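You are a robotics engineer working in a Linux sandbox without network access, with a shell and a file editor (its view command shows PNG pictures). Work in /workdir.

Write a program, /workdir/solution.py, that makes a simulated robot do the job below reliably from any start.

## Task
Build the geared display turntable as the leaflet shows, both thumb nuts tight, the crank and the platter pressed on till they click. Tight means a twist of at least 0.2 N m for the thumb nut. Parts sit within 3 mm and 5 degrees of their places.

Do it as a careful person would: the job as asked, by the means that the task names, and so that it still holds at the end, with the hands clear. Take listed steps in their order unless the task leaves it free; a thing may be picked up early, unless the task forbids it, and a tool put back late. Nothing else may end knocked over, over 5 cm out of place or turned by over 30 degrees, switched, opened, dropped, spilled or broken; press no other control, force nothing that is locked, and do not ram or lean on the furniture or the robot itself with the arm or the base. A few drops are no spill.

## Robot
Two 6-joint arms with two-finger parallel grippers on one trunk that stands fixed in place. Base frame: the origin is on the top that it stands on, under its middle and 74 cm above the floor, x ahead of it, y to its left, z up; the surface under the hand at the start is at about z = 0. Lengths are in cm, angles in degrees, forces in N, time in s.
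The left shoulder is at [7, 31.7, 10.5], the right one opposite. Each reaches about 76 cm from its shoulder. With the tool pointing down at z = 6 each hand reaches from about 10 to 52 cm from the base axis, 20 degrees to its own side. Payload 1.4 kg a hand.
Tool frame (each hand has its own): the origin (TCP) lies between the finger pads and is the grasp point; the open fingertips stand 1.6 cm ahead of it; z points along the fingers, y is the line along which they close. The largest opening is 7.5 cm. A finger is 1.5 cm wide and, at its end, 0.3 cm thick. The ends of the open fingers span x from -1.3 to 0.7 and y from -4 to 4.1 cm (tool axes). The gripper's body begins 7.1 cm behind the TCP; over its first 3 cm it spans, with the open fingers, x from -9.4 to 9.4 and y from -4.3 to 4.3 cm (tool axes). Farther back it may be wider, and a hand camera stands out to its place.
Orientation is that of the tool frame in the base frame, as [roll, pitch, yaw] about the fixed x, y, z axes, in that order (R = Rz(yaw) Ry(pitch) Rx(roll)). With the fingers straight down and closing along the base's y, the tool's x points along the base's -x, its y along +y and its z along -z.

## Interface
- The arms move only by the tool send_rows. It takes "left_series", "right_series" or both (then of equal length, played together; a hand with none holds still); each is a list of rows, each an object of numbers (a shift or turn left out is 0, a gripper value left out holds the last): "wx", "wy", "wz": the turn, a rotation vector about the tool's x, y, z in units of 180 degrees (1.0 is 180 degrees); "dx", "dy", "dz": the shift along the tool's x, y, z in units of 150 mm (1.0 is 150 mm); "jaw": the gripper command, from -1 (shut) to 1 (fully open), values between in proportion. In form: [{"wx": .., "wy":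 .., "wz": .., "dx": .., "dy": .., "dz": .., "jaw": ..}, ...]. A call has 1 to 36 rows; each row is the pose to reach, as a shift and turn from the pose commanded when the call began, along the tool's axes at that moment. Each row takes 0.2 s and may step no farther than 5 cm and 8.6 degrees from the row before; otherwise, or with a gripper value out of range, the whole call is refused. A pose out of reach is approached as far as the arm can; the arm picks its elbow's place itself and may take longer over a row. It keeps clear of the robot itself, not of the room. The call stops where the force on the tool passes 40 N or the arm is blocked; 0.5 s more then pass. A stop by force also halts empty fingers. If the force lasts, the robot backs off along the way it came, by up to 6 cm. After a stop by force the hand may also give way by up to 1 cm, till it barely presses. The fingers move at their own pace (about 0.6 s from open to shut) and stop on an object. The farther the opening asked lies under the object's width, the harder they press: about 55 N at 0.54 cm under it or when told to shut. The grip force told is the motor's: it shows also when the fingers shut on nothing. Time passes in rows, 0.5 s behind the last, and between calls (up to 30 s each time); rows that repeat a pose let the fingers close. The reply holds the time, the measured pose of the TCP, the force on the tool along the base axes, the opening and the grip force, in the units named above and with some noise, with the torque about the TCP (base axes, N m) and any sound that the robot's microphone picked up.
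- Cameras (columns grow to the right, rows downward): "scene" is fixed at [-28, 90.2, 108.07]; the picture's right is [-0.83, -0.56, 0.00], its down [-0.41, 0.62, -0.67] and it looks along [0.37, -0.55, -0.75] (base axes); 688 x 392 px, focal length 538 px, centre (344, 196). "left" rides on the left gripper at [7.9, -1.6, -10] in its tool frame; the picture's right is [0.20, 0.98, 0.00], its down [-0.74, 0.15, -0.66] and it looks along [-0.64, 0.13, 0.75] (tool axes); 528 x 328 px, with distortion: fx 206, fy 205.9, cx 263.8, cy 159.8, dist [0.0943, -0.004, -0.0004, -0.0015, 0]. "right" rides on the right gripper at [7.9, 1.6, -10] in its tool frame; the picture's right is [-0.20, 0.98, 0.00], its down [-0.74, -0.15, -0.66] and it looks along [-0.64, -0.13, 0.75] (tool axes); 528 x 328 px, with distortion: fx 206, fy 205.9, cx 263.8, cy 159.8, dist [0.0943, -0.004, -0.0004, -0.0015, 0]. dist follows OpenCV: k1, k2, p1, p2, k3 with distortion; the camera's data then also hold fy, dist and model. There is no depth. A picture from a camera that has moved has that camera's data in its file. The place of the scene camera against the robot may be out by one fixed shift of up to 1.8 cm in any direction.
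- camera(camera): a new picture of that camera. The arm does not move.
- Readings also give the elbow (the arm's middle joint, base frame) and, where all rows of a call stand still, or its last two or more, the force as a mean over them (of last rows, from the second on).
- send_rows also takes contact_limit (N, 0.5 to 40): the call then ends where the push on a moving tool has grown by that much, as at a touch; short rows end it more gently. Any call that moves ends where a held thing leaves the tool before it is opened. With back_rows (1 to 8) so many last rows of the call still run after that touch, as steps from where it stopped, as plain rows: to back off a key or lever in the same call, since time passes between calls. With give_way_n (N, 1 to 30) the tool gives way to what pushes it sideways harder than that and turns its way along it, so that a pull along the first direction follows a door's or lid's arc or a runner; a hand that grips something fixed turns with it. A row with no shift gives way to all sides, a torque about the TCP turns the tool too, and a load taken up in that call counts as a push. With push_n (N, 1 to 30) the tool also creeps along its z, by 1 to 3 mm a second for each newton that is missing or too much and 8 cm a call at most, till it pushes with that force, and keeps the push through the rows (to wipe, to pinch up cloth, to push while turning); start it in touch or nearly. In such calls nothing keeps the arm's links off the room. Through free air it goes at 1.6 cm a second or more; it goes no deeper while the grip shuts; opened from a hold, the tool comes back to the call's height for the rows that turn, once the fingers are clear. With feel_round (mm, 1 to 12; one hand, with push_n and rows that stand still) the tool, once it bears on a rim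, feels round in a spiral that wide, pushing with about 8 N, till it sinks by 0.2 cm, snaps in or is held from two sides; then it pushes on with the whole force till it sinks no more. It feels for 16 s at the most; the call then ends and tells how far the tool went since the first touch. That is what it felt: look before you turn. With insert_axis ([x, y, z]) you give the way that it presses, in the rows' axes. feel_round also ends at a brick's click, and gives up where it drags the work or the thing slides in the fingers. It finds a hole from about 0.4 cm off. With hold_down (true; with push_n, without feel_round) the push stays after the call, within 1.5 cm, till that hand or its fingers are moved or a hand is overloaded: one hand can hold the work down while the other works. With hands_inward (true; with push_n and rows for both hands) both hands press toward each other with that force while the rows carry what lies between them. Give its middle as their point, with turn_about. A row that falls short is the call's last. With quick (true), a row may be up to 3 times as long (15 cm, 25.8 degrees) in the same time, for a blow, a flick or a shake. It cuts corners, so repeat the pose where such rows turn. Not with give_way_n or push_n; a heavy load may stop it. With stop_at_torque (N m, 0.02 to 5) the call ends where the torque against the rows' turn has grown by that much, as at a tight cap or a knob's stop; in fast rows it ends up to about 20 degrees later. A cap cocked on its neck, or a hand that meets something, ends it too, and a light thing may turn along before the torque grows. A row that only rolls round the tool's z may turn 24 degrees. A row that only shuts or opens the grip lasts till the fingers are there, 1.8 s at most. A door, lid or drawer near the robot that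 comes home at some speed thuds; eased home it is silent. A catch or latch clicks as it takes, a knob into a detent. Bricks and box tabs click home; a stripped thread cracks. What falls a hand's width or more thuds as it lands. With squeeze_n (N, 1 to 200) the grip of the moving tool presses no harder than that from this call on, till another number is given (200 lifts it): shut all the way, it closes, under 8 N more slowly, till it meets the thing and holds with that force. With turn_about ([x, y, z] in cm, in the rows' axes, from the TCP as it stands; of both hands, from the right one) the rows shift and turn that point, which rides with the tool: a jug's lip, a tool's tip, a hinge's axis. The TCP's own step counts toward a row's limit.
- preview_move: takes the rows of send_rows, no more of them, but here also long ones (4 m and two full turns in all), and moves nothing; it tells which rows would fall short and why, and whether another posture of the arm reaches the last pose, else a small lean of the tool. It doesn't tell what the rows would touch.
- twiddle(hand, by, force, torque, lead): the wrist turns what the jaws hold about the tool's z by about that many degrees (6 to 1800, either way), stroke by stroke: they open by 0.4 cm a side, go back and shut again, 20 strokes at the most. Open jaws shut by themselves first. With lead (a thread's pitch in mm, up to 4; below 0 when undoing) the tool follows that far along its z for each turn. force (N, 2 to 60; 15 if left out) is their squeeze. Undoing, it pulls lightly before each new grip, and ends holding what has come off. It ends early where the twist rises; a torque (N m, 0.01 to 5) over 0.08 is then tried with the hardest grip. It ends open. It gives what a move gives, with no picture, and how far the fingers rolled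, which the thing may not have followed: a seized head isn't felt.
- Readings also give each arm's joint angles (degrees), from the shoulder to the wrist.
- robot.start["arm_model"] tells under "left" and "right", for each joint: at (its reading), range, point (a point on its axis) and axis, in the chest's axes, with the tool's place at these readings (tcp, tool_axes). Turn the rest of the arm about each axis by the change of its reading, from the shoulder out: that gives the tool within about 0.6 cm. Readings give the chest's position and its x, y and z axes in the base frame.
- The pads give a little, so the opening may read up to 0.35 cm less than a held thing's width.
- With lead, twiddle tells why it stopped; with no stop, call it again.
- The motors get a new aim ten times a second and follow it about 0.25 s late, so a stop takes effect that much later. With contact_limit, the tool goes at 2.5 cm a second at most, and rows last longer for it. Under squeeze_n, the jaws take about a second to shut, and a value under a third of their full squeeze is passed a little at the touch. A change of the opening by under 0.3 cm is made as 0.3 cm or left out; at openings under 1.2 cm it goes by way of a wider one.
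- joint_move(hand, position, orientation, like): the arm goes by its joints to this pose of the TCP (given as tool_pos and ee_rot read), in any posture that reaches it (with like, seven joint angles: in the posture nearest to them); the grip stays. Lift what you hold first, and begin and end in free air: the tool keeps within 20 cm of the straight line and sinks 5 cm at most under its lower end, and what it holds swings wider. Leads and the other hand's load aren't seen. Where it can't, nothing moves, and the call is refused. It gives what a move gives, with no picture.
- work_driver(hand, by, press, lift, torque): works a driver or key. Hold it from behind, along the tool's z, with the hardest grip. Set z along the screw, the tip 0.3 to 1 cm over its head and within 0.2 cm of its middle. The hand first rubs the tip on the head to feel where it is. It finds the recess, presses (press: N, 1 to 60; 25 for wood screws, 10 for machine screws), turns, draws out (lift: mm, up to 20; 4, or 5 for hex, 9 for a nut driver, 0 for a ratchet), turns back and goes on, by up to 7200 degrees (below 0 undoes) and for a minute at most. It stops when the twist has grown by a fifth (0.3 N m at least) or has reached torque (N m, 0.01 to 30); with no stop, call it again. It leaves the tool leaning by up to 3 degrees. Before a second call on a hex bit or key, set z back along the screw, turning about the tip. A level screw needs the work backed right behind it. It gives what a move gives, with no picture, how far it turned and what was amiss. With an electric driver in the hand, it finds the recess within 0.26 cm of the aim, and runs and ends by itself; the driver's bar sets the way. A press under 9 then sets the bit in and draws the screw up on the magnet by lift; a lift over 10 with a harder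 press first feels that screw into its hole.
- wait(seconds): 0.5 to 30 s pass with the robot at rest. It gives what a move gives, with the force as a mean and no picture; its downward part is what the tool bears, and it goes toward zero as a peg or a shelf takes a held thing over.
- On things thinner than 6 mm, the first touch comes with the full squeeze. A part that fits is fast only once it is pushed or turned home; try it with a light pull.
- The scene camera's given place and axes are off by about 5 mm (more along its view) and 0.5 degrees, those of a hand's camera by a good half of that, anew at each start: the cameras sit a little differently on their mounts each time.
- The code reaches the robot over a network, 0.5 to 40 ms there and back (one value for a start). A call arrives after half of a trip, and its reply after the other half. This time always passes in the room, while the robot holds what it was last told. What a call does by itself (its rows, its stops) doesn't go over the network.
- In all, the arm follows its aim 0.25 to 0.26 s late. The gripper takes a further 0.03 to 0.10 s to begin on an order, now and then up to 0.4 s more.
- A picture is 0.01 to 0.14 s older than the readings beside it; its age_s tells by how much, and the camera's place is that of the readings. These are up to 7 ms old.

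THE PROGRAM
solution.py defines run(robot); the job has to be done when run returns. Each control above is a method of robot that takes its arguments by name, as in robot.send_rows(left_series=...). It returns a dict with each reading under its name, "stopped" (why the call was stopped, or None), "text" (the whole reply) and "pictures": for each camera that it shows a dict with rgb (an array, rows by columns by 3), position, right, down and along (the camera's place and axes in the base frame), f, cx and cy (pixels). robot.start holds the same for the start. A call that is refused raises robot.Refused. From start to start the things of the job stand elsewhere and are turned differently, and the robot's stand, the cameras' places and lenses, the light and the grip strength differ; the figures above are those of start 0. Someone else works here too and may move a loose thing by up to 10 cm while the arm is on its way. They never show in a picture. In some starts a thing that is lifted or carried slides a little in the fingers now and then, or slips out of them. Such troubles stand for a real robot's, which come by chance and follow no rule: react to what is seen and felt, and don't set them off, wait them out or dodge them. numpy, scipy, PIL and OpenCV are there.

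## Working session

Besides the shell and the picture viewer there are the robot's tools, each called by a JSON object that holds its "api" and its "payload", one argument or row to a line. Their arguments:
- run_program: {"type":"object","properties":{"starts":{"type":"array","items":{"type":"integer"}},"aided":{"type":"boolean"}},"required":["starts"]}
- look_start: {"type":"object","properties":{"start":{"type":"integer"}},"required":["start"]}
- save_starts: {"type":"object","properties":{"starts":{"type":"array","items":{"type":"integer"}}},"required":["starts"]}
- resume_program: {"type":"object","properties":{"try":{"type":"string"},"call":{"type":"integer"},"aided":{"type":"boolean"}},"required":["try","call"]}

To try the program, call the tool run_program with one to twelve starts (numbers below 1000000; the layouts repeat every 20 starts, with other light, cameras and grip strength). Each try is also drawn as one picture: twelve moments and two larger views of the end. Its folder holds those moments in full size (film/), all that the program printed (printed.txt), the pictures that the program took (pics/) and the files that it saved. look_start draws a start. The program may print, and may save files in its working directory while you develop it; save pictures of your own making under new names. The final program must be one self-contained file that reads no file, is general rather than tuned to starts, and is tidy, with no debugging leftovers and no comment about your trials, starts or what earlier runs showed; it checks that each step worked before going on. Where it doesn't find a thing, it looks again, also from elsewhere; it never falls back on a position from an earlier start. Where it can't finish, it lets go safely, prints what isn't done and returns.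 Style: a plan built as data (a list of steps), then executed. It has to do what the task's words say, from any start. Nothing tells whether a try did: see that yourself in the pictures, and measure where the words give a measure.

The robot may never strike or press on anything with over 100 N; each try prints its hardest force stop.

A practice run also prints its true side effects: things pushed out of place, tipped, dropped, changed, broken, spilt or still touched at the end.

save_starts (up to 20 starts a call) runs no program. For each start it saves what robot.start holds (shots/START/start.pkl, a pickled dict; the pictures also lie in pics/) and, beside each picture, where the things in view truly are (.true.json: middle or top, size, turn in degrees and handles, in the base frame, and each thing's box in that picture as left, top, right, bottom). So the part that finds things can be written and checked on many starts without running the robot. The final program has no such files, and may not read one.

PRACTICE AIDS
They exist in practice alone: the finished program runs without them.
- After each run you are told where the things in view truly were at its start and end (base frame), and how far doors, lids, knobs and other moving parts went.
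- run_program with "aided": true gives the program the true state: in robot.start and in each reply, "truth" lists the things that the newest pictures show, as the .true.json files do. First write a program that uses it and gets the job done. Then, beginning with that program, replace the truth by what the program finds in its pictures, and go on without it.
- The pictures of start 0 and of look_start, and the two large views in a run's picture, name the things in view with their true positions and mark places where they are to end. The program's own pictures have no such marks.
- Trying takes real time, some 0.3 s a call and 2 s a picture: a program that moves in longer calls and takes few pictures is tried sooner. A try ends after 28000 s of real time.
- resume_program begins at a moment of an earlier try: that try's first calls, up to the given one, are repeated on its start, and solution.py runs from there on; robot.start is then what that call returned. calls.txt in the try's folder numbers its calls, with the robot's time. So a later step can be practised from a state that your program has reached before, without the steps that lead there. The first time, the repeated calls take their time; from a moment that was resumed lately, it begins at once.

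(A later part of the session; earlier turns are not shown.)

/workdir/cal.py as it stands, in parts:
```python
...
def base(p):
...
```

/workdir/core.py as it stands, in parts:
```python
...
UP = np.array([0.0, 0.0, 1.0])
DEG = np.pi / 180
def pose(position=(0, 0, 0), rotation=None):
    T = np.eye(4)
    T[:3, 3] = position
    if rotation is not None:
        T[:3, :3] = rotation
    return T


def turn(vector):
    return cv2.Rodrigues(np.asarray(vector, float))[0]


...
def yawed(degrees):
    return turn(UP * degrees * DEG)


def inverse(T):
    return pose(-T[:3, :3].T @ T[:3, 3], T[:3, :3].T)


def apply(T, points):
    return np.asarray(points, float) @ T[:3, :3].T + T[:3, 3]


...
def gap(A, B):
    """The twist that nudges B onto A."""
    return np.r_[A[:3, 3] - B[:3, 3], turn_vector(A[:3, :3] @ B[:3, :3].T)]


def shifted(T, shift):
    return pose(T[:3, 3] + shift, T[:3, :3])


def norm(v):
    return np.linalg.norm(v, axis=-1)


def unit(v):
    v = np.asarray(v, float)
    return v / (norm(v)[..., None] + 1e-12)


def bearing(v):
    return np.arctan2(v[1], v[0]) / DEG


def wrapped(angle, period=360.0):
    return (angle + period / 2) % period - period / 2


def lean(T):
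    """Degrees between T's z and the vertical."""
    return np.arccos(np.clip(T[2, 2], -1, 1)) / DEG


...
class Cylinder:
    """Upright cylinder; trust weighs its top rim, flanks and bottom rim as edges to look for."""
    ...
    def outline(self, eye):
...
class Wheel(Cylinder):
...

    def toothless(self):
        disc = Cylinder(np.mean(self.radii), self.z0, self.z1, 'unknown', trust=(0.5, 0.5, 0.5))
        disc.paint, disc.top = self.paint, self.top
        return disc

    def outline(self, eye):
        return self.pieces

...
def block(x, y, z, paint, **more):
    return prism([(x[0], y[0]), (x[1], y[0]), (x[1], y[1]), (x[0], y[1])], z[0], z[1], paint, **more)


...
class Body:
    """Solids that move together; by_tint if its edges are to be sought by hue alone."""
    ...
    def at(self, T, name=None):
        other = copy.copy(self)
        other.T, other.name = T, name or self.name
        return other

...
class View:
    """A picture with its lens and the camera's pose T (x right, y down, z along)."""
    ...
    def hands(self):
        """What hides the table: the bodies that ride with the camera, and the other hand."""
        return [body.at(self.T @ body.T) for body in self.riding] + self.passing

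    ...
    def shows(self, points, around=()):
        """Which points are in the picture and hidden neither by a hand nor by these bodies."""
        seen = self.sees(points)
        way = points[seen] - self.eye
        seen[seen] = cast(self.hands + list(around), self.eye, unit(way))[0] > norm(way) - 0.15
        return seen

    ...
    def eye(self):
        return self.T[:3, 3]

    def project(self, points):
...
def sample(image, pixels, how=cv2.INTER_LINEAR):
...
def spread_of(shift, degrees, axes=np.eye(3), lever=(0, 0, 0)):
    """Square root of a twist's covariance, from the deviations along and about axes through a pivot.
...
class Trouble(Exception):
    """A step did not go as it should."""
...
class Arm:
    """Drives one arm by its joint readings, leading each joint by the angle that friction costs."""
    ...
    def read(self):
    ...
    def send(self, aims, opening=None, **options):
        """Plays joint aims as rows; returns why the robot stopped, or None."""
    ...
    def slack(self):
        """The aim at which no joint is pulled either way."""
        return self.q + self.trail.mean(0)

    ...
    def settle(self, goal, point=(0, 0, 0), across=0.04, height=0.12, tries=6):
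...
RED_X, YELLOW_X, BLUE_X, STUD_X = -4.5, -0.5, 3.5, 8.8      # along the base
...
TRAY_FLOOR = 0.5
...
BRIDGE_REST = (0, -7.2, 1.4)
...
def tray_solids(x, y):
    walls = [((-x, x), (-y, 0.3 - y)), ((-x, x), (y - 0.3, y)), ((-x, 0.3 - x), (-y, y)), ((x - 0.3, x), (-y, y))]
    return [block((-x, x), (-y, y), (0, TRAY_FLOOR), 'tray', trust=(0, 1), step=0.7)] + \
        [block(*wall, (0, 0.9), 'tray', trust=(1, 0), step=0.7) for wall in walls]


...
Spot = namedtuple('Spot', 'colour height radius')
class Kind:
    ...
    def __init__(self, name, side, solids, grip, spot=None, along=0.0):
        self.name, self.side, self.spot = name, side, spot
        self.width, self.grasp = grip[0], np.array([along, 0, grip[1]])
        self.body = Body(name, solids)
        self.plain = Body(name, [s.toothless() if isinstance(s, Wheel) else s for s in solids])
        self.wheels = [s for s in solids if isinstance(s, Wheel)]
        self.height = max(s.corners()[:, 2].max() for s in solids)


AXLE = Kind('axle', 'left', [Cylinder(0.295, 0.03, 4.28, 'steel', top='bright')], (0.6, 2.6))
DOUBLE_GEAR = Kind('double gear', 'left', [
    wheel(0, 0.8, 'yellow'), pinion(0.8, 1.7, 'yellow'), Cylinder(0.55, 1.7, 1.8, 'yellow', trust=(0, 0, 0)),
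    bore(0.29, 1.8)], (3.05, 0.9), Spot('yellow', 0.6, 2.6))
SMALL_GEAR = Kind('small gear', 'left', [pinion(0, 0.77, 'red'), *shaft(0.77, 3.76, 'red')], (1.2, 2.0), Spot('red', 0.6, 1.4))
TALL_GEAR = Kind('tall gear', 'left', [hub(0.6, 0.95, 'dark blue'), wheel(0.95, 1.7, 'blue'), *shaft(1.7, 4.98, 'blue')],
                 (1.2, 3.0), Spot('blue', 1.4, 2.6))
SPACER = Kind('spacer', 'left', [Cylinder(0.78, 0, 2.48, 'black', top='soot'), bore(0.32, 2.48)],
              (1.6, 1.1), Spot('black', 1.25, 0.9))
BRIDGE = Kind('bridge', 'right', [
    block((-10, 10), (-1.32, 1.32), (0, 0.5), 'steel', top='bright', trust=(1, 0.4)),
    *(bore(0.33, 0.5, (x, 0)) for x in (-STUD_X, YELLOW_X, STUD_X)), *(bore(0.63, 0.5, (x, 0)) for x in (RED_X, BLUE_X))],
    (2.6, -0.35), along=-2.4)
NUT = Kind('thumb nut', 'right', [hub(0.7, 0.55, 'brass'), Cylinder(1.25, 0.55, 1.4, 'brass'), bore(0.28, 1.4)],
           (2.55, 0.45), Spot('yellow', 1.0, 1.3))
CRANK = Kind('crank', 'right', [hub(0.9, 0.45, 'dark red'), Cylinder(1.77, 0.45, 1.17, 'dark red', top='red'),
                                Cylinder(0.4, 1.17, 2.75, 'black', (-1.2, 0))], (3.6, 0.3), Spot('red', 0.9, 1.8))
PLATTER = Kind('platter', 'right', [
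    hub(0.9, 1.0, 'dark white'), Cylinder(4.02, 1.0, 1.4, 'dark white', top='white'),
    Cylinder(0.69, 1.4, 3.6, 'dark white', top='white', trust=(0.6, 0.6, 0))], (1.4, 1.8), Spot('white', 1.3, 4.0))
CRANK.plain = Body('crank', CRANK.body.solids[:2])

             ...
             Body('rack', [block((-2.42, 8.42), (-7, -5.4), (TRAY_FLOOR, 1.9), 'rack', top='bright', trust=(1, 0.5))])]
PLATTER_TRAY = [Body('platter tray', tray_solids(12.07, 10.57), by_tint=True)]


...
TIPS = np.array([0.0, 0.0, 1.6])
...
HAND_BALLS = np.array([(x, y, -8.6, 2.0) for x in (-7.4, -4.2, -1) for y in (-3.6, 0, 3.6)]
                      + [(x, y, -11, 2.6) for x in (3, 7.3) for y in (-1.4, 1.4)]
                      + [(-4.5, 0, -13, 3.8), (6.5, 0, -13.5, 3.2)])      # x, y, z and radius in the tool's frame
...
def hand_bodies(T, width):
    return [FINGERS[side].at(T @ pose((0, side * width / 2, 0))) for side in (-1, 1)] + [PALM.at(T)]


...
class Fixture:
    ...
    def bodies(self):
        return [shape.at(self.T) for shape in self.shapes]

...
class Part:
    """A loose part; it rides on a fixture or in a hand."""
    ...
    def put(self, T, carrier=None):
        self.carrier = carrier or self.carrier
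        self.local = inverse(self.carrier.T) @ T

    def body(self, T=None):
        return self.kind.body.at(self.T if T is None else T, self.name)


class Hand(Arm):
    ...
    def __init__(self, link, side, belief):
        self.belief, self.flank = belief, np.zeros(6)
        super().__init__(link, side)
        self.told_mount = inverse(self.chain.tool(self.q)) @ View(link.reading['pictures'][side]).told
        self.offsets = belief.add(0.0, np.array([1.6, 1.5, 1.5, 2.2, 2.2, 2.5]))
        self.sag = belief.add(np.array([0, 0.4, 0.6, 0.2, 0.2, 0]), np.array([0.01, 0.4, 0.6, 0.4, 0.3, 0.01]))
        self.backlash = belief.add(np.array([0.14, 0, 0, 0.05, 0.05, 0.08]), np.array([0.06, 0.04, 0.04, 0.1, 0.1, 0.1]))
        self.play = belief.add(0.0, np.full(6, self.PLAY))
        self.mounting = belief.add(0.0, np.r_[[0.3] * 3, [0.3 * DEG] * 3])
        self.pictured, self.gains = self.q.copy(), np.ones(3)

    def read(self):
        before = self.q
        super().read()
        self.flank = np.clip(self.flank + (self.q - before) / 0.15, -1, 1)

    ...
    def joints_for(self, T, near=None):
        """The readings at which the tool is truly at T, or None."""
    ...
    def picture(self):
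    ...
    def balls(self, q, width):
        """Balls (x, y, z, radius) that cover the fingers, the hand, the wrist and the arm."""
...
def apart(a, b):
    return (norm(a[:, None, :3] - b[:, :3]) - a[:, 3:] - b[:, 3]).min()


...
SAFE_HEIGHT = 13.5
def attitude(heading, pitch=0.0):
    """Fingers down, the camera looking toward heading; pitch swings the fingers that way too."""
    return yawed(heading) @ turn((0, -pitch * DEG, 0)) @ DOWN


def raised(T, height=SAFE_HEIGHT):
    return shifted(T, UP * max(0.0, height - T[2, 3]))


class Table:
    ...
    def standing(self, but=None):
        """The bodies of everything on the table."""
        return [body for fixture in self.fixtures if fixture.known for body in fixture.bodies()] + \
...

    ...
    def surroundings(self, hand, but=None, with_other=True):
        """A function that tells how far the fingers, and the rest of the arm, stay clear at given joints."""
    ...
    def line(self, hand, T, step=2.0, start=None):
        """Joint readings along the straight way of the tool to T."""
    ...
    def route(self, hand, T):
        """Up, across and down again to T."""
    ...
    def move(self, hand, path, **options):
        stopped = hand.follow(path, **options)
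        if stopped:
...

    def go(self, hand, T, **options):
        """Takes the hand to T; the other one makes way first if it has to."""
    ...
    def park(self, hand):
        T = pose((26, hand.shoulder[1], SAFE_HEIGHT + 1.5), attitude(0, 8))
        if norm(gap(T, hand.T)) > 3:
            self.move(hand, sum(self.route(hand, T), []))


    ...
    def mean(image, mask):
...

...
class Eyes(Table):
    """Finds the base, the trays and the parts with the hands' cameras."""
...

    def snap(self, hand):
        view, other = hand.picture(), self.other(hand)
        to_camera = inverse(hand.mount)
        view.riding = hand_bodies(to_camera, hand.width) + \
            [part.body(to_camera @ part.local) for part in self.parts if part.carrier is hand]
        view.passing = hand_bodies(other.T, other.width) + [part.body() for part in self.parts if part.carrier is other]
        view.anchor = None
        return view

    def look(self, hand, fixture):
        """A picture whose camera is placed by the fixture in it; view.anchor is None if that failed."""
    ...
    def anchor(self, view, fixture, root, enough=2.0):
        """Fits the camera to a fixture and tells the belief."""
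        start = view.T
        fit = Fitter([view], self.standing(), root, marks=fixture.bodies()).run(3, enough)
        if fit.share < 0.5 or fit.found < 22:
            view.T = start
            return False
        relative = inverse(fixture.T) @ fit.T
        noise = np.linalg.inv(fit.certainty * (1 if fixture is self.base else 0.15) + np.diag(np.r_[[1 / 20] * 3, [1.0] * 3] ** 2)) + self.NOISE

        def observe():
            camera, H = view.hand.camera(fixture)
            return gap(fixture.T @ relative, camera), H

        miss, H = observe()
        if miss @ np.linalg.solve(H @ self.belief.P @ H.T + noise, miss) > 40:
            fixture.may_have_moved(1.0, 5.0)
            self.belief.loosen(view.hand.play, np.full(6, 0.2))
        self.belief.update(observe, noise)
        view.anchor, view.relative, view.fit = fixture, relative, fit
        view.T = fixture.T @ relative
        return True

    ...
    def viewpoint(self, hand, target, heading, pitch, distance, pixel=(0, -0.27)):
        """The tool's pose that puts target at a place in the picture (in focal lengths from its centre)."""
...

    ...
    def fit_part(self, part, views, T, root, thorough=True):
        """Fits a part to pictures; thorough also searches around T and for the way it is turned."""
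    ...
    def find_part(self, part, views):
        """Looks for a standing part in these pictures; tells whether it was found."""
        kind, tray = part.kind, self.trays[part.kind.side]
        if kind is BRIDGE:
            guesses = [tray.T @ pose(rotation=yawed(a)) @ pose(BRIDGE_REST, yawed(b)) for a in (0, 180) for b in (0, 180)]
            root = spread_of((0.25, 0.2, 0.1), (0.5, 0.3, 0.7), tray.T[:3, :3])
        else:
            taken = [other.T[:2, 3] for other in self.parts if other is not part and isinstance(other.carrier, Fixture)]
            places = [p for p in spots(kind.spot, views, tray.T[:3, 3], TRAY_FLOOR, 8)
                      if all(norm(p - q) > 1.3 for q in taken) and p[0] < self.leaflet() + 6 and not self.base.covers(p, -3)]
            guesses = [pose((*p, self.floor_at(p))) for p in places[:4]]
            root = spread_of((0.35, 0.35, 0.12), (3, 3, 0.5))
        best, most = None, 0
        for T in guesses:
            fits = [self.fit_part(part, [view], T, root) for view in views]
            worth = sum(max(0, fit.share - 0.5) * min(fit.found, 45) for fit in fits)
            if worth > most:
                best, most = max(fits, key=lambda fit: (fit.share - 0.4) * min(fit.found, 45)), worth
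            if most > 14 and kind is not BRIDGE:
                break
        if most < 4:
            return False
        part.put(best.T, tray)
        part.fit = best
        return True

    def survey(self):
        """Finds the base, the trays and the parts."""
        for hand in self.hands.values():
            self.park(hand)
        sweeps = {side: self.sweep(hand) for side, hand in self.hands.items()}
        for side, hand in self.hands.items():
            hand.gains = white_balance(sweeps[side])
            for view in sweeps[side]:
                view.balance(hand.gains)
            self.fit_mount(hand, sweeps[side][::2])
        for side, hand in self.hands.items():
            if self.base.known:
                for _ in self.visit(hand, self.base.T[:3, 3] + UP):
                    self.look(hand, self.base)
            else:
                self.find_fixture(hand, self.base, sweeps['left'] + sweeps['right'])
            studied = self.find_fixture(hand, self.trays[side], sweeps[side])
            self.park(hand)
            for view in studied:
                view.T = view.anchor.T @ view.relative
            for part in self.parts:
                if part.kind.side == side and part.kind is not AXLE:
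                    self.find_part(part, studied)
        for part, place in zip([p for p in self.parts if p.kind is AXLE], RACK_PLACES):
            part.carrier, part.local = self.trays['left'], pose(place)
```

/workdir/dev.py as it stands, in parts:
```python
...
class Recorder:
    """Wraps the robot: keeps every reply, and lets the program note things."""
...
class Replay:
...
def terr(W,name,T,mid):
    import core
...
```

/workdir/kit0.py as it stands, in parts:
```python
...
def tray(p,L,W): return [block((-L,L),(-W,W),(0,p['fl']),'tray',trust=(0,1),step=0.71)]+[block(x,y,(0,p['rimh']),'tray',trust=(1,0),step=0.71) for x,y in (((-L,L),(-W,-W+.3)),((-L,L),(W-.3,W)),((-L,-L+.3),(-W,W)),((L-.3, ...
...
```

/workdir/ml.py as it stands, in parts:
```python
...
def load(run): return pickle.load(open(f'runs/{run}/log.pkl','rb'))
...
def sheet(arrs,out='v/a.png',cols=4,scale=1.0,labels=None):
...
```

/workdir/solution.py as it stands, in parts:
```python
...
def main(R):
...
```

```bash
cd /workdir; cat > t15.py <<'E'
from tl import *
import dev,sys,solution,json
for s in range(20):
    T={t['name']:t for t in json.load(open(f'shots/{s}/pics/000_scene.true.json'))['things']}
    b=T.get('turntable base')
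    if not b: continue
    B=pose((*b['centre'][:2],0),yawed(b['yaw']))
    print(s,b['centre'][:2],b['yaw'],'L',[round(float(norm(apply(B,(x,0,0))[:2]-(6,30)))) for x in(-8.8,8.8)],'R',[round(float(norm(apply(B,(x,0,0))[:2]-(6,-30)))) for x in(-8.8,8.8)],end=' | ')
print()
R=dev.Replay('011_start27'); VS=[]
sn=Eyes.snap
def snap(s,h):
    v=sn(s,h); VS.append(v); return v
Eyes.snap=snap
W=solution.main(R); out=[]
for f in W.trays.values():
    for v in [v for v in VS if v.anchor is f]:
        v.T=f.T@v.relative
        g=np.stack(np.meshgrid(np.arange(-13,13,.05),np.arange(12,-12,-.05),[.5]),-1)[:,:,0]
        im=sample(v.rgb,v.project(apply(f.T,g))).clip(0,255).astype(np.uint8)
        for k in range(-12,13,2):
            for j in range(-10,11,2): cv2.circle(im,(int((k+13)*20),int((12-j)*20)),1 if k or j else 3,(255,0,255),-1)
        out.append(im)
    print(f.name,f.T[:3,0])
print([ (p.name,p.local[:3,3].round(1)) for p in W.parts[3:]])
sheet(out,cols=3)
E
python t15.py
```

```text
0 [21.4, 14.0] -41.0 L [13, 31] R [51, 44] | 1 [25.2, -2.4] 18.0 L [37, 41] R [27, 41] | 2 [23.9, 7.4] 161.0 L [37, 22] R [43, 41] | 3 [21.7, 5.9] -90.0 L [22, 36] R [47, 31] | 4 [27.7, -11.4] -174.0 L [51, 44] R [36, 22] | 5 [22.0, -3.7] 175.0 L [42, 34] R [36, 28] | 6 [23.7, 13.2] -9.0 L [18, 32] R [45, 49] | 7 [25.0, 1.6] 40.0 L [36, 34] R [29, 45] | 8 [27.5, 4.0] 172.0 L [41, 28] R [45, 37] | 9 [15.5, 4.4] 74.0 L [35, 21] R [27, 44] | 10 [20.9, 12.9] 2.0 L [18, 29] R [43, 49] | 11 [28.7, 0.3] 175.0 L [44, 32] R [43, 34] | 12 [22.9, -2.1] 0.0 L [33, 41] R [29, 38] | 13 [28.2, 1.7] 160.0 L [44, 29] R [42, 37] | 14 [27.6, 5.1] 170.0 L [40, 27] R [45, 39] | 15 [22.1, 5.6] 21.0 L [29, 32] R [33, 46] | 16 [24.6, 1.5] 177.0 L [40, 30] R [41, 33] | 17 [29.3, 3.7] -106.0 L [31, 41] R [49, 33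] | 18 [24.0, -1.1] 10.0 L [34, 40] R [29, 40] | 19 [26.1, 3.2] -28.0 L [26, 42] R [39, 40] | 
lb:0.73/339 lb:0.78/372 lb:0.79/370 lg:0.72/147 lg:0.78/163 lg:0.69/145 rb:0.85/396 rb:0.75/355 rb:0.78/357 rp:0.87/90 rp:0.89/107 rp:0.87/105
double [ 0.1 -0.2  0. ] 0/0 0.83 ; small  [ 0.4 -0.1  0. ] 1/0 0.77 ; tall g [-0.2 -0.1  0. ] 1/0 0.78 ; spacer [-0.1  0.1 -0.1] 1/0 0.92 ; spacer [ 0.2  0.2 -0.1] 1/0 0.90 ; bridge [-0.1  0.3 -0. ] 0/0 0.91 -2; platte [-0.3 -0.1 -0. ] 1/0 0.87 ; crank  [ 0.1 -0.1 -0.1] 1/0 0.88 -0; thumb  [ 0.1  0.  -0. ] 1/0 0.93 ; thumb  [0.3 0.  0. ] 0/0 0.92 ; cpu 31
gear tray [-0.07 -1.    0.  ]
platter tray [0.04 1.   0.  ]
[('double gear 3', array([-0.5,  4.1,  0.5])), ('small gear 4', array([-7.2,  4.1,  0.5])), ('tall gear 5', array([7. , 4.1, 0.5])), ('spacer 6', array([ 3. , -1.4,  0.5])), ('spacer 7', array([-7.4, -2.5,  0.5])), ('bridge 8', array([-0. ,  7.3,  1.4])), ('platter 9', array([-7.2, -2.2,  0.5])), ('crank 10', array([ 7.1, -5.4,  0.5])), ('thumb nut 11', array([3. , 0. , 0.5])), ('thumb nut 12', array([8.5, 1.5, 0.5]))]
```

View /workdir/v/a.png

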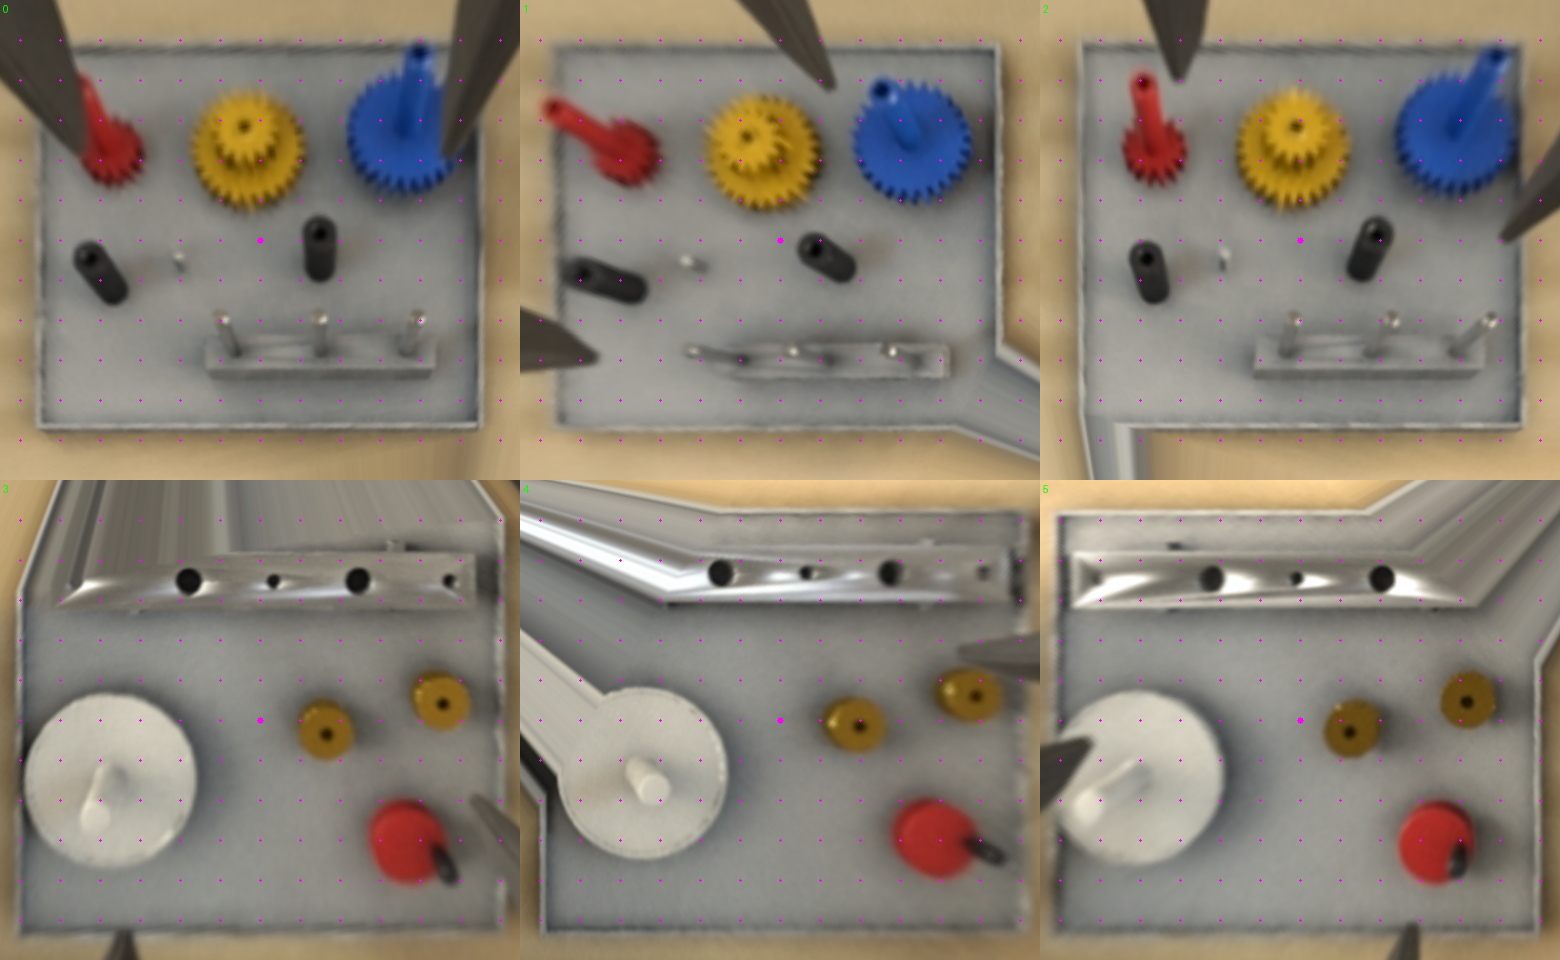

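```bash
cd /workdir; python - <<'E'
p='src/e_kit.py'; s=open(p).read()
s=s.replace("""        self.wheels = [s for s in solids if isinstance(s, Wheel)]
""","""        self.wheels = [s for s in solids if isinstance(s, Wheel)]
        self.steady = Body(name, [s.toothless(0) if isinstance(s, Wheel) else s for s in solids])
""").replace("s.toothless() if","s.toothless(0.5) if")
s=s.replace("CRANK.plain = Body","CRANK.plain = CRANK.steady = Body")
s=s.replace("(1.6, 1.1), Spot('black'","(1.6, 1.2), Spot('black'")
s=s.replace("""PLATTER_TRAY = [Body('platter tray', tray_solids(12.07, 10.57), by_tint=True)]
""","""PLATTER_TRAY = [Body('platter tray', tray_solids(12.07, 10.57), by_tint=True),
                Body('posts', [Cylinder(0.55, TRAY_FLOOR, 1.3, 'tray', at, trust=(0, 0, 0)) for at in ((-7, 5.5), (5.5, 4))]
                     + [block((x - 0.5, x + 0.5), (-9.1, -5.3), (TRAY_FLOOR, 1.4), 'tray', trust=(0, 0)) for x in (-6.5, 6.5)])]
""")
open(p,'w').write(s)
p='src/b_solids.py'; s=open(p).read()
s=s.replace("def toothless(self):","def toothless(self, trust):").replace("'unknown', trust=(0.5, 0.5, 0.5))","'unknown', trust=(trust,) * 3)")
open(p,'w').write(s)
p='src/f_belief.py'; s=open(p).read()
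s=s.replace("""        self.told_mount = inverse(self.chain.tool(self.q)) @ View(link.reading['pictures'][side]).told
""","""        self.lens = View(link.reading['pictures'][side])
        self.told_mount = inverse(self.chain.tool(self.q)) @ self.lens.told
""")
open(p,'w').write(s)
p='src/h_seeing.py'; s=open(p).read()
s=s.replace('''    def snap(self, hand):
        view, other = hand.picture(), self.other(hand)
        to_camera = inverse(hand.mount)
        view.riding = hand_bodies(to_camera, hand.width) + \\
            [part.body(to_camera @ part.local) for part in self.parts if part.carrier is hand]
        view.passing = hand_bodies(other.T, other.width) + [part.body() for part in self.parts if part.carrier is other]
        view.anchor = None
        return view
''','''    def with_hands(self, view, hand):
        other, to_camera = self.other(hand), inverse(hand.mount)
        view.riding = hand_bodies(to_camera, hand.width) + \\
            [part.body(to_camera @ part.local) for part in self.parts if part.carrier is hand]
        view.passing = hand_bodies(other.T, other.width) + [part.body() for part in self.parts if part.carrier is other]
        return view

    def snap(self, hand):
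        view = self.with_hands(hand.picture(), hand)
        view.anchor = None
        return view

    def marks(self, fixture):
        """What places a camera against a fixture: its own edges and those of the parts fitted to it."""
        return fixture.bodies() + [part.kind.steady.at(part.T, part.name) for part in self.parts
                                   if part.fitted and part.carrier is fixture]
''').replace("root, marks=fixture.bodies())","root, marks=self.marks(fixture))")
s=s.replace("""            guesses = [tray.T @ pose(rotation=yawed(a)) @ pose(BRIDGE_REST, yawed(b)) for a in (0, 180) for b in (0, 180)]
""","""            guesses = [tray.T @ pose(rotation=yawed(a)) @ pose(BRIDGE_REST, yawed(b)) for a in (0, 180) for b in (0, 180)]
""")
s=s.replace("""        for part, place in zip([p for p in self.parts if p.kind is AXLE]""","""        if any(part.kind is BRIDGE and part.local[1, 3] > 0 for part in self.parts):
            self.belief.x[self.trays['right'].state][2] += 180
            for part in self.parts:
                if part.carrier is self.trays['right']:
                    part.local = pose(rotation=yawed(180)) @ part.local
        for part, place in zip([p for p in self.parts if p.kind is AXLE]""")
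open(p,'w').write(s)
p='src/g_motion.py'; s=open(p).read()
s=s.replace("""        T = pose((26, hand.shoulder[1], SAFE_HEIGHT + 1.5), attitude(0, 8))
""","""        side = np.sign(hand.shoulder[1])
        T = pose((23, 43 * side, SAFE_HEIGHT + 1.5), attitude(35 * side, 8))
""")
open(p,'w').write(s)
E
cat > src/i_handling.py <<'E'


# ---------------------------------------------------------------- picking and placing

PAD = np.array([0.1, 0.0, 1.6])     # where a gripped part's axis leaves the fingertips
Grip = namedtuple('Grip', 'pitch taking placing')


def grasp_pose(kind, T, heading, pitch):
    """The tool's pose on a part that stands at T."""
    R = attitude(heading - bearing(T[:3, 0]), pitch)
    return T @ pose(kind.grasp + UP * 0.5 * abs(np.sin(pitch * DEG)) - R @ PAD, R)


def levelled(T):
    return pose(T[:3, 3], yawed(bearing(T[:3, 0])))


def opening_for(kind):
    return kind.width + 1.4


class Handling(Eyes):
    """Takes parts from the trays and brings them onto their seats."""

    def best_heading(self, hand, part, T, pitch, spare=0):
        """How good the best grip on a part at T is at this pitch, and its heading."""
        clearance, outward = self.surroundings(hand, but=part, with_other=False), bearing(T[:3, 3] - hand.shoulder)
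        headings = bearing(T[:3, 0]) + np.array([0, 180]) if part.kind is BRIDGE else outward + np.arange(-105, 106, 15)
        best = (-np.inf, outward)
        for heading in sorted(headings, key=lambda h: abs(wrapped(h - outward))):
            bonus = -abs(wrapped(heading - outward)) / 150
            if best[0] > 6 + bonus:
                break
            tool = grasp_pose(part.kind, T, heading, pitch)
            low = hand.joints_for(tool)
            high = None if low is None else hand.joints_for(raised(tool), low)
            if high is None:
                continue
            room = min(hand.chain.room(low), hand.chain.room(high), hand.chain.range[5, 1] - abs(low[5]) - spare)
            fingers, rest = clearance(low, opening_for(part.kind))
            rest = min(rest, clearance(high, opening_for(part.kind))[1])
            if room > 1 and fingers > 0.05 and rest > 0.4:
                best = max(best, (min(fingers, 0.5) * 5 + min(rest, 1.5) + min(room, 12) / 6 + bonus, heading))
        return best

    def plan_grip(self, hand, part, seat):
        """The pitch and headings that serve both to take the part and to seat it."""
        spare, options = 15 * bool(part.kind.wheels), []
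        for pitch in (0, 10, 20, 30, -10, 40):
            if part.kind is BRIDGE:
                options += self.bridge_grips(hand, part, seat, pitch)
            else:
                taking = self.best_heading(hand, part, self.upright(part), pitch)
                placing = self.best_heading(hand, part, seat, pitch, spare)
                options.append((taking[0] + placing[0] - abs(pitch) / 12, Grip(pitch, taking[1], placing[1])))
            if max(options)[0] > 10.5 - abs(pitch) / 12:
                break
        worth, grip = max(options)
        if not np.isfinite(worth):
            raise Trouble('no grip serves for the %s' % part.name)
        return grip

    def upright(self, part):
        return part.T if lean(part.T) > 2.5 else levelled(part.T)

    def refit_standing(self, hand, part, spread, thorough):
        """Looks at a standing part from the hand; tells whether it is where it was thought to be."""
        view = self.look(hand, part.carrier)
        T = part.T
        root = spread_of((spread, spread, 0.12), (2.5, 2.5, 2.5 if part.kind.wheels or part.kind is BRIDGE else 0.5))
        if part.kind is AXLE:
            root = spread_of((spread / 2, spread / 2, 0.1), (1, 1, 0.5))
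        fit = self.fit_part(part, [view], T, root, thorough)
        part.fit = fit
        if fit.share < 0.5 or fit.found < 14:
            return False
        part.put(hand.T @ hand.mount @ inverse(view.T) @ fit.T)
        return True

    def pick(self, hand, part, seat):
        grip, opening = self.plan_grip(hand, part, seat), opening_for(part.kind)

        def tool(lift=0.0):
            T = self.upright(part)
            return shifted(grasp_pose(part.kind, T, grip.taking, grip.pitch), T[:3, 2] * lift)

        above = part.kind.height - part.kind.grasp[2] + 1.2
        self.go(hand, tool(above + 2.5), opening=opening + 2)
        if not self.refit_standing(hand, part, 0.4, True):
            raise Trouble('the %s is not where it was' % part.name)
        self.move(hand, self.line(hand, tool(above), 1.0), opening=opening)
        self.refit_standing(hand, part, 0.15, False)
        self.move(hand, self.line(hand, tool(), 0.6))
        self.refit_standing(hand, part, 0.1, False)
        hand.settle(hand.joints_for(tool(), hand.q), TIPS, across=0.06, height=0.08)
        local = inverse(hand.T) @ part.T
        hand.send([hand.aim] * 3, opening=0)
        if not -0.6 < hand.width - part.kind.width < 0.3:
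            raise Trouble('the fingers missed the %s' % part.name)
        up = part.T[:3, 2]
        part.carrier, part.local = hand, self.between_pads(part, local)
        self.move(hand, self.line(hand, shifted(hand.T, up * 1.8), 0.3), learn=False, rest=0)
        return grip

    @staticmethod
    def between_pads(part, local):
        """A part's pose in the tool's frame once the pads have centred and squared it."""
        grasp = apply(local, part.kind.grasp)
        R = turn(np.cross(local[:3, 2], unit(local[:3, 2] * (1, 0, 1)))) @ local[:3, :3]
        if part.kind is BRIDGE:
            R = turn(np.cross(R[:, 0], unit(R[:, 0] * (1, 0, 1)))) @ R
        return pose(grasp * (1, 0, 1) - R @ part.kind.grasp, R)

    def post(self, watcher, part, target, busy):
        """Takes the free hand to where its camera best complements the working one; returns its way there."""
        worker = self.other(watcher)
        busy = np.vstack([np.vstack(worker.balls(q, opening_for(part.kind))) for q in busy])
        clearance, around = self.surroundings(watcher, with_other=False), self.standing()
        own = target - (worker.T @ worker.mount)[:3, 3]

        def blur(sight, share=1.0):
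            known = sum(w * (np.eye(3) - np.outer(unit(s), unit(s))) / (s @ s) for s, w in ((own, 1), (sight, share)))
            return np.linalg.eigvalsh(np.linalg.inv(known + 1e-5 * np.eye(3))[:2, :2]).max() ** 0.5

        outward, options = bearing(target - watcher.shoulder), []
        for swing, pitch, distance, across in itertools.product(range(-75, 76, 25), (5, 20, 35, 50), (18, 22, 26, 31), (-0.7, 0, 0.7)):
            T = self.viewpoint(watcher, target, outward + swing, pitch, distance, (across, -0.25))
            if T[2, 3] > 6 and apart(np.c_[apply(T, HAND_BALLS[:, :3]), HAND_BALLS[:, 3]], busy) > 2:
                options.append((blur(target - (T @ watcher.mount)[:3, 3]) * (1 + abs(swing) / 600), T))
        view, chosen, least = self.with_hands(copy.copy(watcher.lens), watcher), None, np.inf
        view.passing = [body for body in view.passing if body.name != part.name]
        for hope, T in sorted(options, key=lambda o: o[0]):
            if hope > least:
                break
            q = watcher.joints_for(T)
            if q is None or watcher.chain.room(q) < 3 or min(clearance(q, watcher.width)) < 2 or \
                    apart(np.vstack(watcher.balls(q, watcher.width)), busy) < 2:
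                continue
            view.T = T @ watcher.mount
            edges = apply(part.T, part.body().outline(view.eye)[0])
            plate = apply(self.base.T, self.base.shapes[0].outline(view.eye)[0])
            share = view.shows(edges[::3]).mean() * view.shows(np.array([target]), around).mean()
            value = blur(target - view.eye, share ** 2 * min(1, view.shows(plate[::5]).mean() / 0.7) ** 2 + 1e-3)
            if value < least:
                try:
                    way = sum(self.route(watcher, T), [])
                except Trouble:
                    continue
                if all(apart(np.vstack(watcher.balls(q, watcher.width)), busy) > 1.5 for q in way):
                    chosen, least = way, value
        if chosen:
            back = chosen[-2::-1] + [watcher.q]
            self.move(watcher, chosen)
            return back
        return None

    def stereo(self, hands):
        views = [view for view in [self.look(hand, self.base) for hand in hands] if view.anchor]
        if not views:
            raise Trouble('the base is not where it was')
        for view in views:
            view.T = self.base.T @ view.relative
            self.with_hands(view, view.hand)
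        return views

    def refit_held(self, hand, part, views, sure):
        """Finds how the part lies in the fingers, and returns its pose over the base."""
        tool = views[-1].T @ inverse(hand.mount) if views[-1].hand is hand else hand.T
        T = tool @ part.local
        axes = np.c_[np.cross(tool[:3, 1], T[:3, 2]), tool[:3, 1], T[:3, 2]]
        lever = T[:3, 3] - apply(tool, (0, 0, 1))
        spin = 0.5 if part.kind is BRIDGE else 2.0
        for loose in (False, True)[not sure:]:
            root = spread_of((0.25, 0.08, 0.3), (1, 3, spin), axes, lever) if loose else \
                spread_of((0.05, 0.04, 0.06), (0.5, 0.7, spin / 2), axes, lever)
            fit = self.fit_part(part, views, T, root, thorough=loose)
            if fit.share > 0.6:
                break
        part.fit = fit
        if fit.share < 0.4 or fit.found < 14:
            raise Trouble('the %s is not seen in the fingers' % part.name)
        part.local = inverse(tool) @ fit.T
        return fit.T

    def meshed(self, part, T):
        """T turned the least that lets the part's teeth pass between those of its neighbour."""
        for other in self.parts:
            if other.fitted and other.kind is DOUBLE_GEAR and part.kind.wheels:
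                own = part.kind.wheels[0]
                mate = next(w for w in other.kind.wheels if w.pitch != own.pitch)
                toward = bearing(other.T[:3, 3] - T[:3, 3]) * DEG
                places = [(angle - bearing(U[:3, 0]) * DEG - w.first) / w.pitch
                          for angle, U, w in ((toward, T, own), (toward + np.pi, other.T, mate))]
                return T @ pose(rotation=turn(UP * wrapped(sum(places) - 0.5, 1.0) * own.pitch))
        return T

    def seated_pose(self, part, T, seat, height):
        """Where the held part, now at T, should be when its underside is at this height over the seat's axis."""
        goal = self.base.T @ seat
        goal = shifted(goal, goal[:3, 2] * (height - goal[2, 3]))
        if part.kind is BRIDGE:
            return goal
        return self.meshed(part, pose(goal[:3, 3], turn(np.cross(T[:3, 2], goal[:3, 2])) @ T[:3, :3]))

    def line_up(self, hand, hands, part, seat, entry):
        """Brings the held part just over its entry, watching it with both cameras."""
        T = self.refit_held(hand, part, self.stereo(hands), False)
        for height, good in ((1.2, 0), (0.3, 0.035), (0.3, 0.04), (0.3, 0.05), (0.3, 0.06), (0.3, 0.08)):
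            goal = self.seated_pose(part, T, seat, entry + height) @ inverse(T) @ hand.T
            if norm(gap(goal, hand.T)[:3]) > 0.35 or norm(gap(goal, hand.T)[3:]) > 2 * DEG:
                self.move(hand, self.line(hand, goal, 0.5))
            hand.settle(hand.joints_for(goal, hand.q), part.local[:3, 3], across=0.025)
            T = self.refit_held(hand, part, self.stereo(hands), True)
            if self.miss(part, T, seat) < good:
                break
        return T

    def miss(self, part, T, seat):
        ends = [(x, 0, 0) for x in ((-STUD_X, STUD_X) if part.kind is BRIDGE else (0,))]
        return norm(apply(T, ends) - apply(self.seated_pose(part, T, seat, T[2, 3]), ends)).max()

    def lower(self, hand, depth, step=0.15):
        """Moves straight down from where the hand is; returns by how much it fell short."""
        goal = shifted(hand.T, -UP * depth)
        self.move(hand, self.line(hand, goal, step), learn=False)
        return hand.T[2, 3] - goal[2, 3]
E
python build.py
cat >> dev.py <<'E'
def _names():
    import core
    named={id(v):('core',k) for k,v in vars(core).items() if isinstance(v,(core.Kind,core.Body)) or k in('BASE','GEAR_TRAY','PLATTER_TRAY')}
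    return named
def save(W,path):
    named=_names(); robot=W.link.robot
    class P(pickle.Pickler):
        def persistent_id(s,o): return ('robot',) if o is robot else named.get(id(o))
    with open(path,'wb') as f: P(f).dump((W,robot.n,robot.truth))
def restore(path,robot):
    import core
    class U(pickle.Unpickler):
        def persistent_load(s,k): return robot if k[0]=='robot' else getattr(core,k[1])
    W,n,truth=U(open(path,'rb')).load(); robot.truth=truth; robot.base_n=n; return W
def berr(W,part,T=None):
    """error of a part against the base, by the truth"""
    import core
    R=W.link.robot; b=[t for t in R.truth if t['name']=='turntable base'][0]; B=core.pose((*b['centre'][:2],0),core.yawed(b['yaw']))
    return terr(W,part.kind.name,B@core.inverse(W.base.T)@(part.T if T is None else T),(0,0,part.kind.height/2))
E
cat > solution.py <<'E'
import sys,time; sys.path.insert(0,'/workdir')
from core import *
import dev
def f(x): return np.round(x,2).tolist()
def main(R):
    W=Handling(R); t0=time.process_time()
    W.parts=[Part(f'{k.name} {i}',k) for i,k in enumerate([AXLE]*3+[DOUBLE_GEAR,SMALL_GEAR,TALL_GEAR,SPACER,SPACER,BRIDGE,PLATTER,CRANK,NUT,NUT])]
    W.survey(); dev.save(W,'state0.pkl'); print('surveyed',R.n)
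    rh=Handling.refit_held
    def refit_held(s,hand,part,views,sure):
        T=rh(s,hand,part,views,sure); print('  held',R.n,len(views),f'{part.fit.share:.2f}/{part.fit.found:.0f}',f((inverse(W.base.T)@T)[:3,3]),f(lean(T)),f(part.local[:3,3]),f(part.local[0,2]/DEG)); return T
    Handling.refit_held=refit_held
    for k,(part,x) in enumerate(zip(W.parts[:3],(RED_X,YELLOW_X,BLUE_X))):
        hand=W.hands['left']; seat=pose((x,0,0.7)); entry=2.3
        grip=W.pick(hand,part,W.base.T@seat); print(R.n,grip,hand.width,f(part.local[:3,3]))
        low=grasp_pose(part.kind,W.base.T@seat,grip.placing,grip.pitch)
        W.go(hand,shifted(low,UP*(entry+2.5-seat[2,3])))
        W.look(hand,W.base)
        ob=W.other(hand); t=time.process_time()
        back=W.post(ob,part,apply(W.base.T,(x,0,entry)),[hand.q,hand.joints_for(low,hand.q),hand.joints_for(raised(low),hand.q)])
        print('post',f(time.process_time()-t),f(ob.T[:3,3]),f(ob.T[:3,2]))
        T=W.line_up(hand,[ob,hand],part,seat,entry)
        dev.save(W,f'state{k+1}.pkl'); print('lined',R.n)
        for d in (0.5,0.5,0.5,0.5):
            short=W.lower(hand,d); print('short',f(short),hand['force']); T=W.refit_held(hand,part,W.stereo([ob,hand]),True)
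            if short>0.25: break
        hand.send([hand.slack()]*2); hand.send([hand.aim]*2,opening=2.0)
        part.put(T,W.base); part.fitted=True
        W.move(hand,W.line(hand,shifted(hand.T,UP*3),0.7))
        V=W.stereo([ob,hand]); fit=W.fit_part(part,V,T,spread_of((.1,.1,.3),(2,2,.5))); part.put(fit.T); print('final',f(part.local[:3,3]),f(lean(fit.T)),f(fit.share))
        W.move(ob,back)
    print('cpu',round(time.process_time()-t0))
    return W
def run(robot): main(dev.Recorder(robot))
E
```

```text
(no output)
```

{"api": "run_program", "payload": {
  "starts": [27],
  "aided": true
}}

```text
start 27: the program crashed; ended at 291 s after 153 calls; force stops 0; side effects: none; picture: runs/012_start27/film.png
truly, at the start (base frame, cm): turntable base middle [25.0, 1.6, 2.8], turned 40.0 degrees; axle middle [21.3, 30.8, 3.0], turned -92.0 degrees; axle middle [21.1, 26.8, 3.0], turned -92.0 degrees; axle middle [21.0, 22.8, 3.0], turned -92.0 degrees; small gear middle [31.6, 36.6, 2.4], turned -92.0 degrees; double gear middle [31.4, 29.9, 1.4], turned -92.0 degrees; tall gear middle [31.2, 22.4, 3.0], turned -92.0 degrees; spacer middle [25.2, 36.9, 1.8], turned -56.0 degrees; spacer middle [25.9, 26.6, 1.8], turned -92.0 degrees; bridge middle [22.3, -22.5, 1.7], turned -90.0 degrees; thumb nut middle [28.1, -14.0, 1.2], turned -90.0 degrees; thumb nut middle [29.5, -19.5, 1.2], turned 37.0 degrees; hand crank middle [35.0, -15.5, 1.9], turned -90.0 degrees; platter middle [31.7, -29.7, 2.3], turned -68.0 degrees; gear tray middle [27.4, 29.6, 1.0], turned -92.0 degrees; platter tray middle [29.5, -22.5, 0.7], turned -90.0 degrees
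truly, at the end (base frame, cm): turntable base middle [25.0, 1.6, 2.8], turned 40.0 degrees; axle middle [19.7, -0.3, 3.1], turned -178.0 degrees; axle middle [21.1, 26.8, 3.0], turned -93.0 degrees; axle middle [21.0, 22.8, 3.0], turned -92.0 degrees; small gear middle [31.6, 36.6, 2.4], turned -92.0 degrees; double gear middle [31.4, 29.9, 1.4], turned -92.0 degrees; tall gear middle [31.2, 22.4, 3.0], turned -92.0 degrees; spacer middle [25.9, 26.6, 1.8], turned -92.0 degrees; bridge middle [22.3, -22.5, 1.7], turned -90.0 degrees; thumb nut middle [28.1, -14.0, 1.2], turned -90.0 degrees; platter middle [31.7, -29.7, 2.3], turned -68.0 degrees; gear tray middle [27.4, 29.6, 1.0], turned -92.0 degrees; platter tray middle [29.5, -22.5, 0.7], turned -90.0 degrees; turntable leaflet middle [56.0, 3.8, 13.3], turned -98.0 degrees
surveyed 54
63 Grip(pitch=10, taking=np.float64(48.01900956114594), placing=np.float64(-64.71300171342082)) 0.47 [0.57, 0.0, 4.18]
post 2.47 [29.92, -19.53, 13.36] [0.3, 0.43, -0.85]
  held 68 2 0.80/59 [-4.51, -0.18, 5.08] 0.63 [0.49, 0.03, 4.05] -9.65
  held 77 2 0.74/54 [-4.86, 0.37, 4.02] 0.68 [0.48, 0.04, 4.04] -9.66
  held 86 2 0.69/51 [-4.48, 0.31, 3.28] 0.67 [0.5, 0.05, 4.04] -9.76
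  held 95 2 0.78/56 [-4.54, 0.4, 3.04] 0.17 [0.51, 0.05, 4.03] -9.89
  held 104 2 0.65/48 [-4.67, 0.08, 3.22] 0.64 [0.51, 0.04, 4.03] -9.87
  held 113 2 0.64/47 [-4.4, 0.17, 3.06] 0.52 [0.5, 0.05, 4.04] -9.86
  held 122 2 0.69/50 [-4.45, 0.13, 3.07] 0.62 [0.5, 0.06, 4.04] -9.86
lined 122
short 0.23 [0.9, -1.3, 1.7]
  held 125 2 0.68/48 [-4.6, 0.49, 2.79] 0.21 [0.51, 0.05, 4.04] -9.93
short 0.17 [1.0, -0.9, 0.3]
  held 128 2 0.71/52 [-4.86, 0.97, 2.43] 1.02 [0.52, 0.04, 4.04] -9.99
short 0.22 [-0.2, -0.5, 1.1]
  held 131 2 0.78/56 [-5.0, 1.27, 2.19] 1.55 [0.51, 0.04, 4.04] -9.95
short 0.23 [1.1, -0.6, 1.0]
  held 134 2 0.69/50 [-5.17, 1.64, 1.91] 2.31 [0.52, 0.04, 4.05] -10.05
final [-5.34, 1.77, 1.2] 0.21 0.65
Traceback (most recent call last):
  File "solution.py", line 34, in run
    def run(robot): main(dev.Recorder(robot))
                    ~~~~^^^^^^^^^^^^^^^^^^^^^
  File "solution.py", line 15, in main
    grip=W.pick(hand,part,W.base.T@seat); print(R.n,grip,hand.width,f(part.local[:3,3]))
  File "/workdir/core.py", line 1622, in pick
    raise Trouble('the fingers missed the %s' % part.name)
core.Trouble: the fingers missed the axle 1
```

```bash
cd /workdir; cat > t16.py <<'E'
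from tl import *
import dev,sys,solution,core,os
os.chdir('/tmp')
R=dev.Replay('012_start27')
fo=Arm.follow
def follow(s,path,**k):
    q0=s.q.copy(); r=fo(s,path,**k)
    if s.side=='left' and 54<R.n<135 and (R.n<80 or R.n>122): print(R.n,len(path),'want',path[-1]-q0,'miss',s.q-path[-1],'lead',s.aim-s.q)
    if R.n in(56,123): print(s.trail)
    return r
Arm.follow=follow
try: solution.main(R)
except Exception as e: print(e)
E
python t16.py | grep -v held
```

```text
surveyed 54
55 13 want [ 28.76 -16.15  21.91  -4.6    6.64  43.9 ] miss [ 0.36  0.14  0.16 -0.12  0.04  0.31] lead [ 0.23 -0.78  0.75 -0.69  0.44  0.43]
57 3 want [-0.02 -0.17  5.61 -5.62 -0.05 -0.48] miss [-0.36 -0.3   0.23  0.06 -0.24 -0.4 ] lead [ 0.19 -0.35  0.58 -0.81 -0.41 -0.13]
59 5 want [ 0.14  1.36  5.92 -7.28  0.18  0.26] miss [-0.12 -0.47  0.04  0.27  0.01 -0.21] lead [ 0.49  0.97  0.63 -1.05  0.44  0.76]
61 1 want [ 0.    0.41  0.   -0.25  0.    0.32] miss [ 0.02  0.22  0.03 -0.17 -0.05  0.05] lead [ 0.04  0.56 -0.13 -0.78  0.02  0.71]
63 7 want [ 0.09 -0.78 -3.72  4.5   0.01  0.09] miss [ 0.1  -0.26  0.4  -0.37 -0.02 -0.06] lead [ 0.4  -0.46 -1.24  0.96  0.14  0.79]
63 Grip(pitch=10, taking=np.float64(48.01900956114594), placing=np.float64(-64.71300171342082)) 0.47 [0.57, 0.0, 4.18]
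64 23 want [ 70.8   42.93 -45.63  -0.01  -6.57 -41.65] miss [ 0.31 -0.16 -0.14 -0.12  0.07  0.51] lead [ 0.18  0.81  0.79 -0.73 -0.57 -0.8 ]
post 2.2 [29.92, -19.53, 13.36] [0.3, 0.43, -0.85]
69 4 want [-0.2   0.53  2.92 -2.96 -0.43 -0.12] miss [ 0.2  -0.54 -2.88  2.91  0.43  0.13] lead [-0.56  1.29  3.61 -3.69 -0.97 -0.72]
70 1 want [ 0.    0.53  2.88 -2.91  0.    0.26] miss [ 0.32 -0.51 -1.11  1.88  0.13  0.2 ] lead [-0.45  1.8   3.11 -3.48 -0.39  0.54]
71 1 want [ 0.    1.29  0.   -0.84  0.   -1.85] miss [ 0.   -1.22 -0.02  0.83 -0.    1.85] lead [-0.13  3.02  0.6  -2.43 -0.26 -2.57]
72 1 want [ 0.    1.23  0.   -0.81  0.   -1.89] miss [ 0.01 -0.92  0.02  0.81 -0.01  1.8 ] lead [-0.14  3.02  0.56 -2.41 -0.25 -3.5 ]
73 1 want [ 0.    0.91  0.   -0.83  0.   -1.95] miss [ 0.05 -0.83 -0.02  0.84  0.06  1.97] lead [-0.18  2.93  0.6  -2.44 -0.32 -3.67]
74 1 want [ 0.    0.84  0.   -0.82  0.   -2.08] miss [ 0.01 -0.83  0.01  0.82 -0.    2.09] lead [-0.14  2.93  0.57 -2.42 -0.26 -3.79]
75 1 want [-0.32  0.83  0.   -0.82  0.    0.  ] miss [ 0.07 -0.83  0.03  0.82 -0.04  2.26] lead [-0.63  2.93  0.54 -2.42 -0.22 -2.81]
78 4 want [-0.72  0.34  2.81 -3.83 -0.2  -0.7 ] miss [ 0.5  -0.31  1.39  1.02 -0.09  1.64] lead [-1.11  2.41  0.61 -2.62 -0.88 -3.34]
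79 1 want [-0.54  1.06 -2.44  0.    0.   -1.84] miss [ 0.07 -1.02 -0.24  1.06  0.11  1.8 ] lead [-0.97  3.12 -0.6  -1.56 -0.34 -3.5 ]
lined 122
123 4 want [-0.    0.19  0.9  -1.09 -0.   -0.  ] miss [ 0.07 -0.16 -0.3   1.08  0.02  2.38] lead [-0.29  2.26  0.89 -2.68 -0.35 -2.92]
[[-0.74 -0.21 -1.13 -1.6  -0.98 -1.7 ]
 [ 0.31  2.1   0.59  0.59  0.32  0.62]]
short 0.23 [0.9, -1.3, 1.7]
126 4 want [-0.    0.2   0.89 -1.09 -0.   -0.  ] miss [ 0.24 -0.25 -0.06  1.03 -0.02  2.47] lead [-0.45  2.35  0.65 -2.63 -0.31 -3.01]
short 0.17 [1.0, -0.9, 0.3]
129 4 want [-0.    0.22  0.87 -1.09 -0.   -0.  ] miss [ 0.05 -0.19 -0.25  1.07  0.01  2.32] lead [-0.26  2.29  0.83 -2.67 -0.34 -2.87]
short 0.22 [-0.2, -0.5, 1.1]
132 4 want [-0.    0.23  0.86 -1.09 -0.   -0.  ] miss [ 0.1  -0.22 -0.21  1.1   0.02  2.61] lead [-0.31  2.32  0.8  -2.7  -0.35 -3.15]
short 0.23 [1.1, -0.6, 1.0]
final [-5.34, 1.77, 1.2] 0.21 0.65
the fingers missed the axle 1
```

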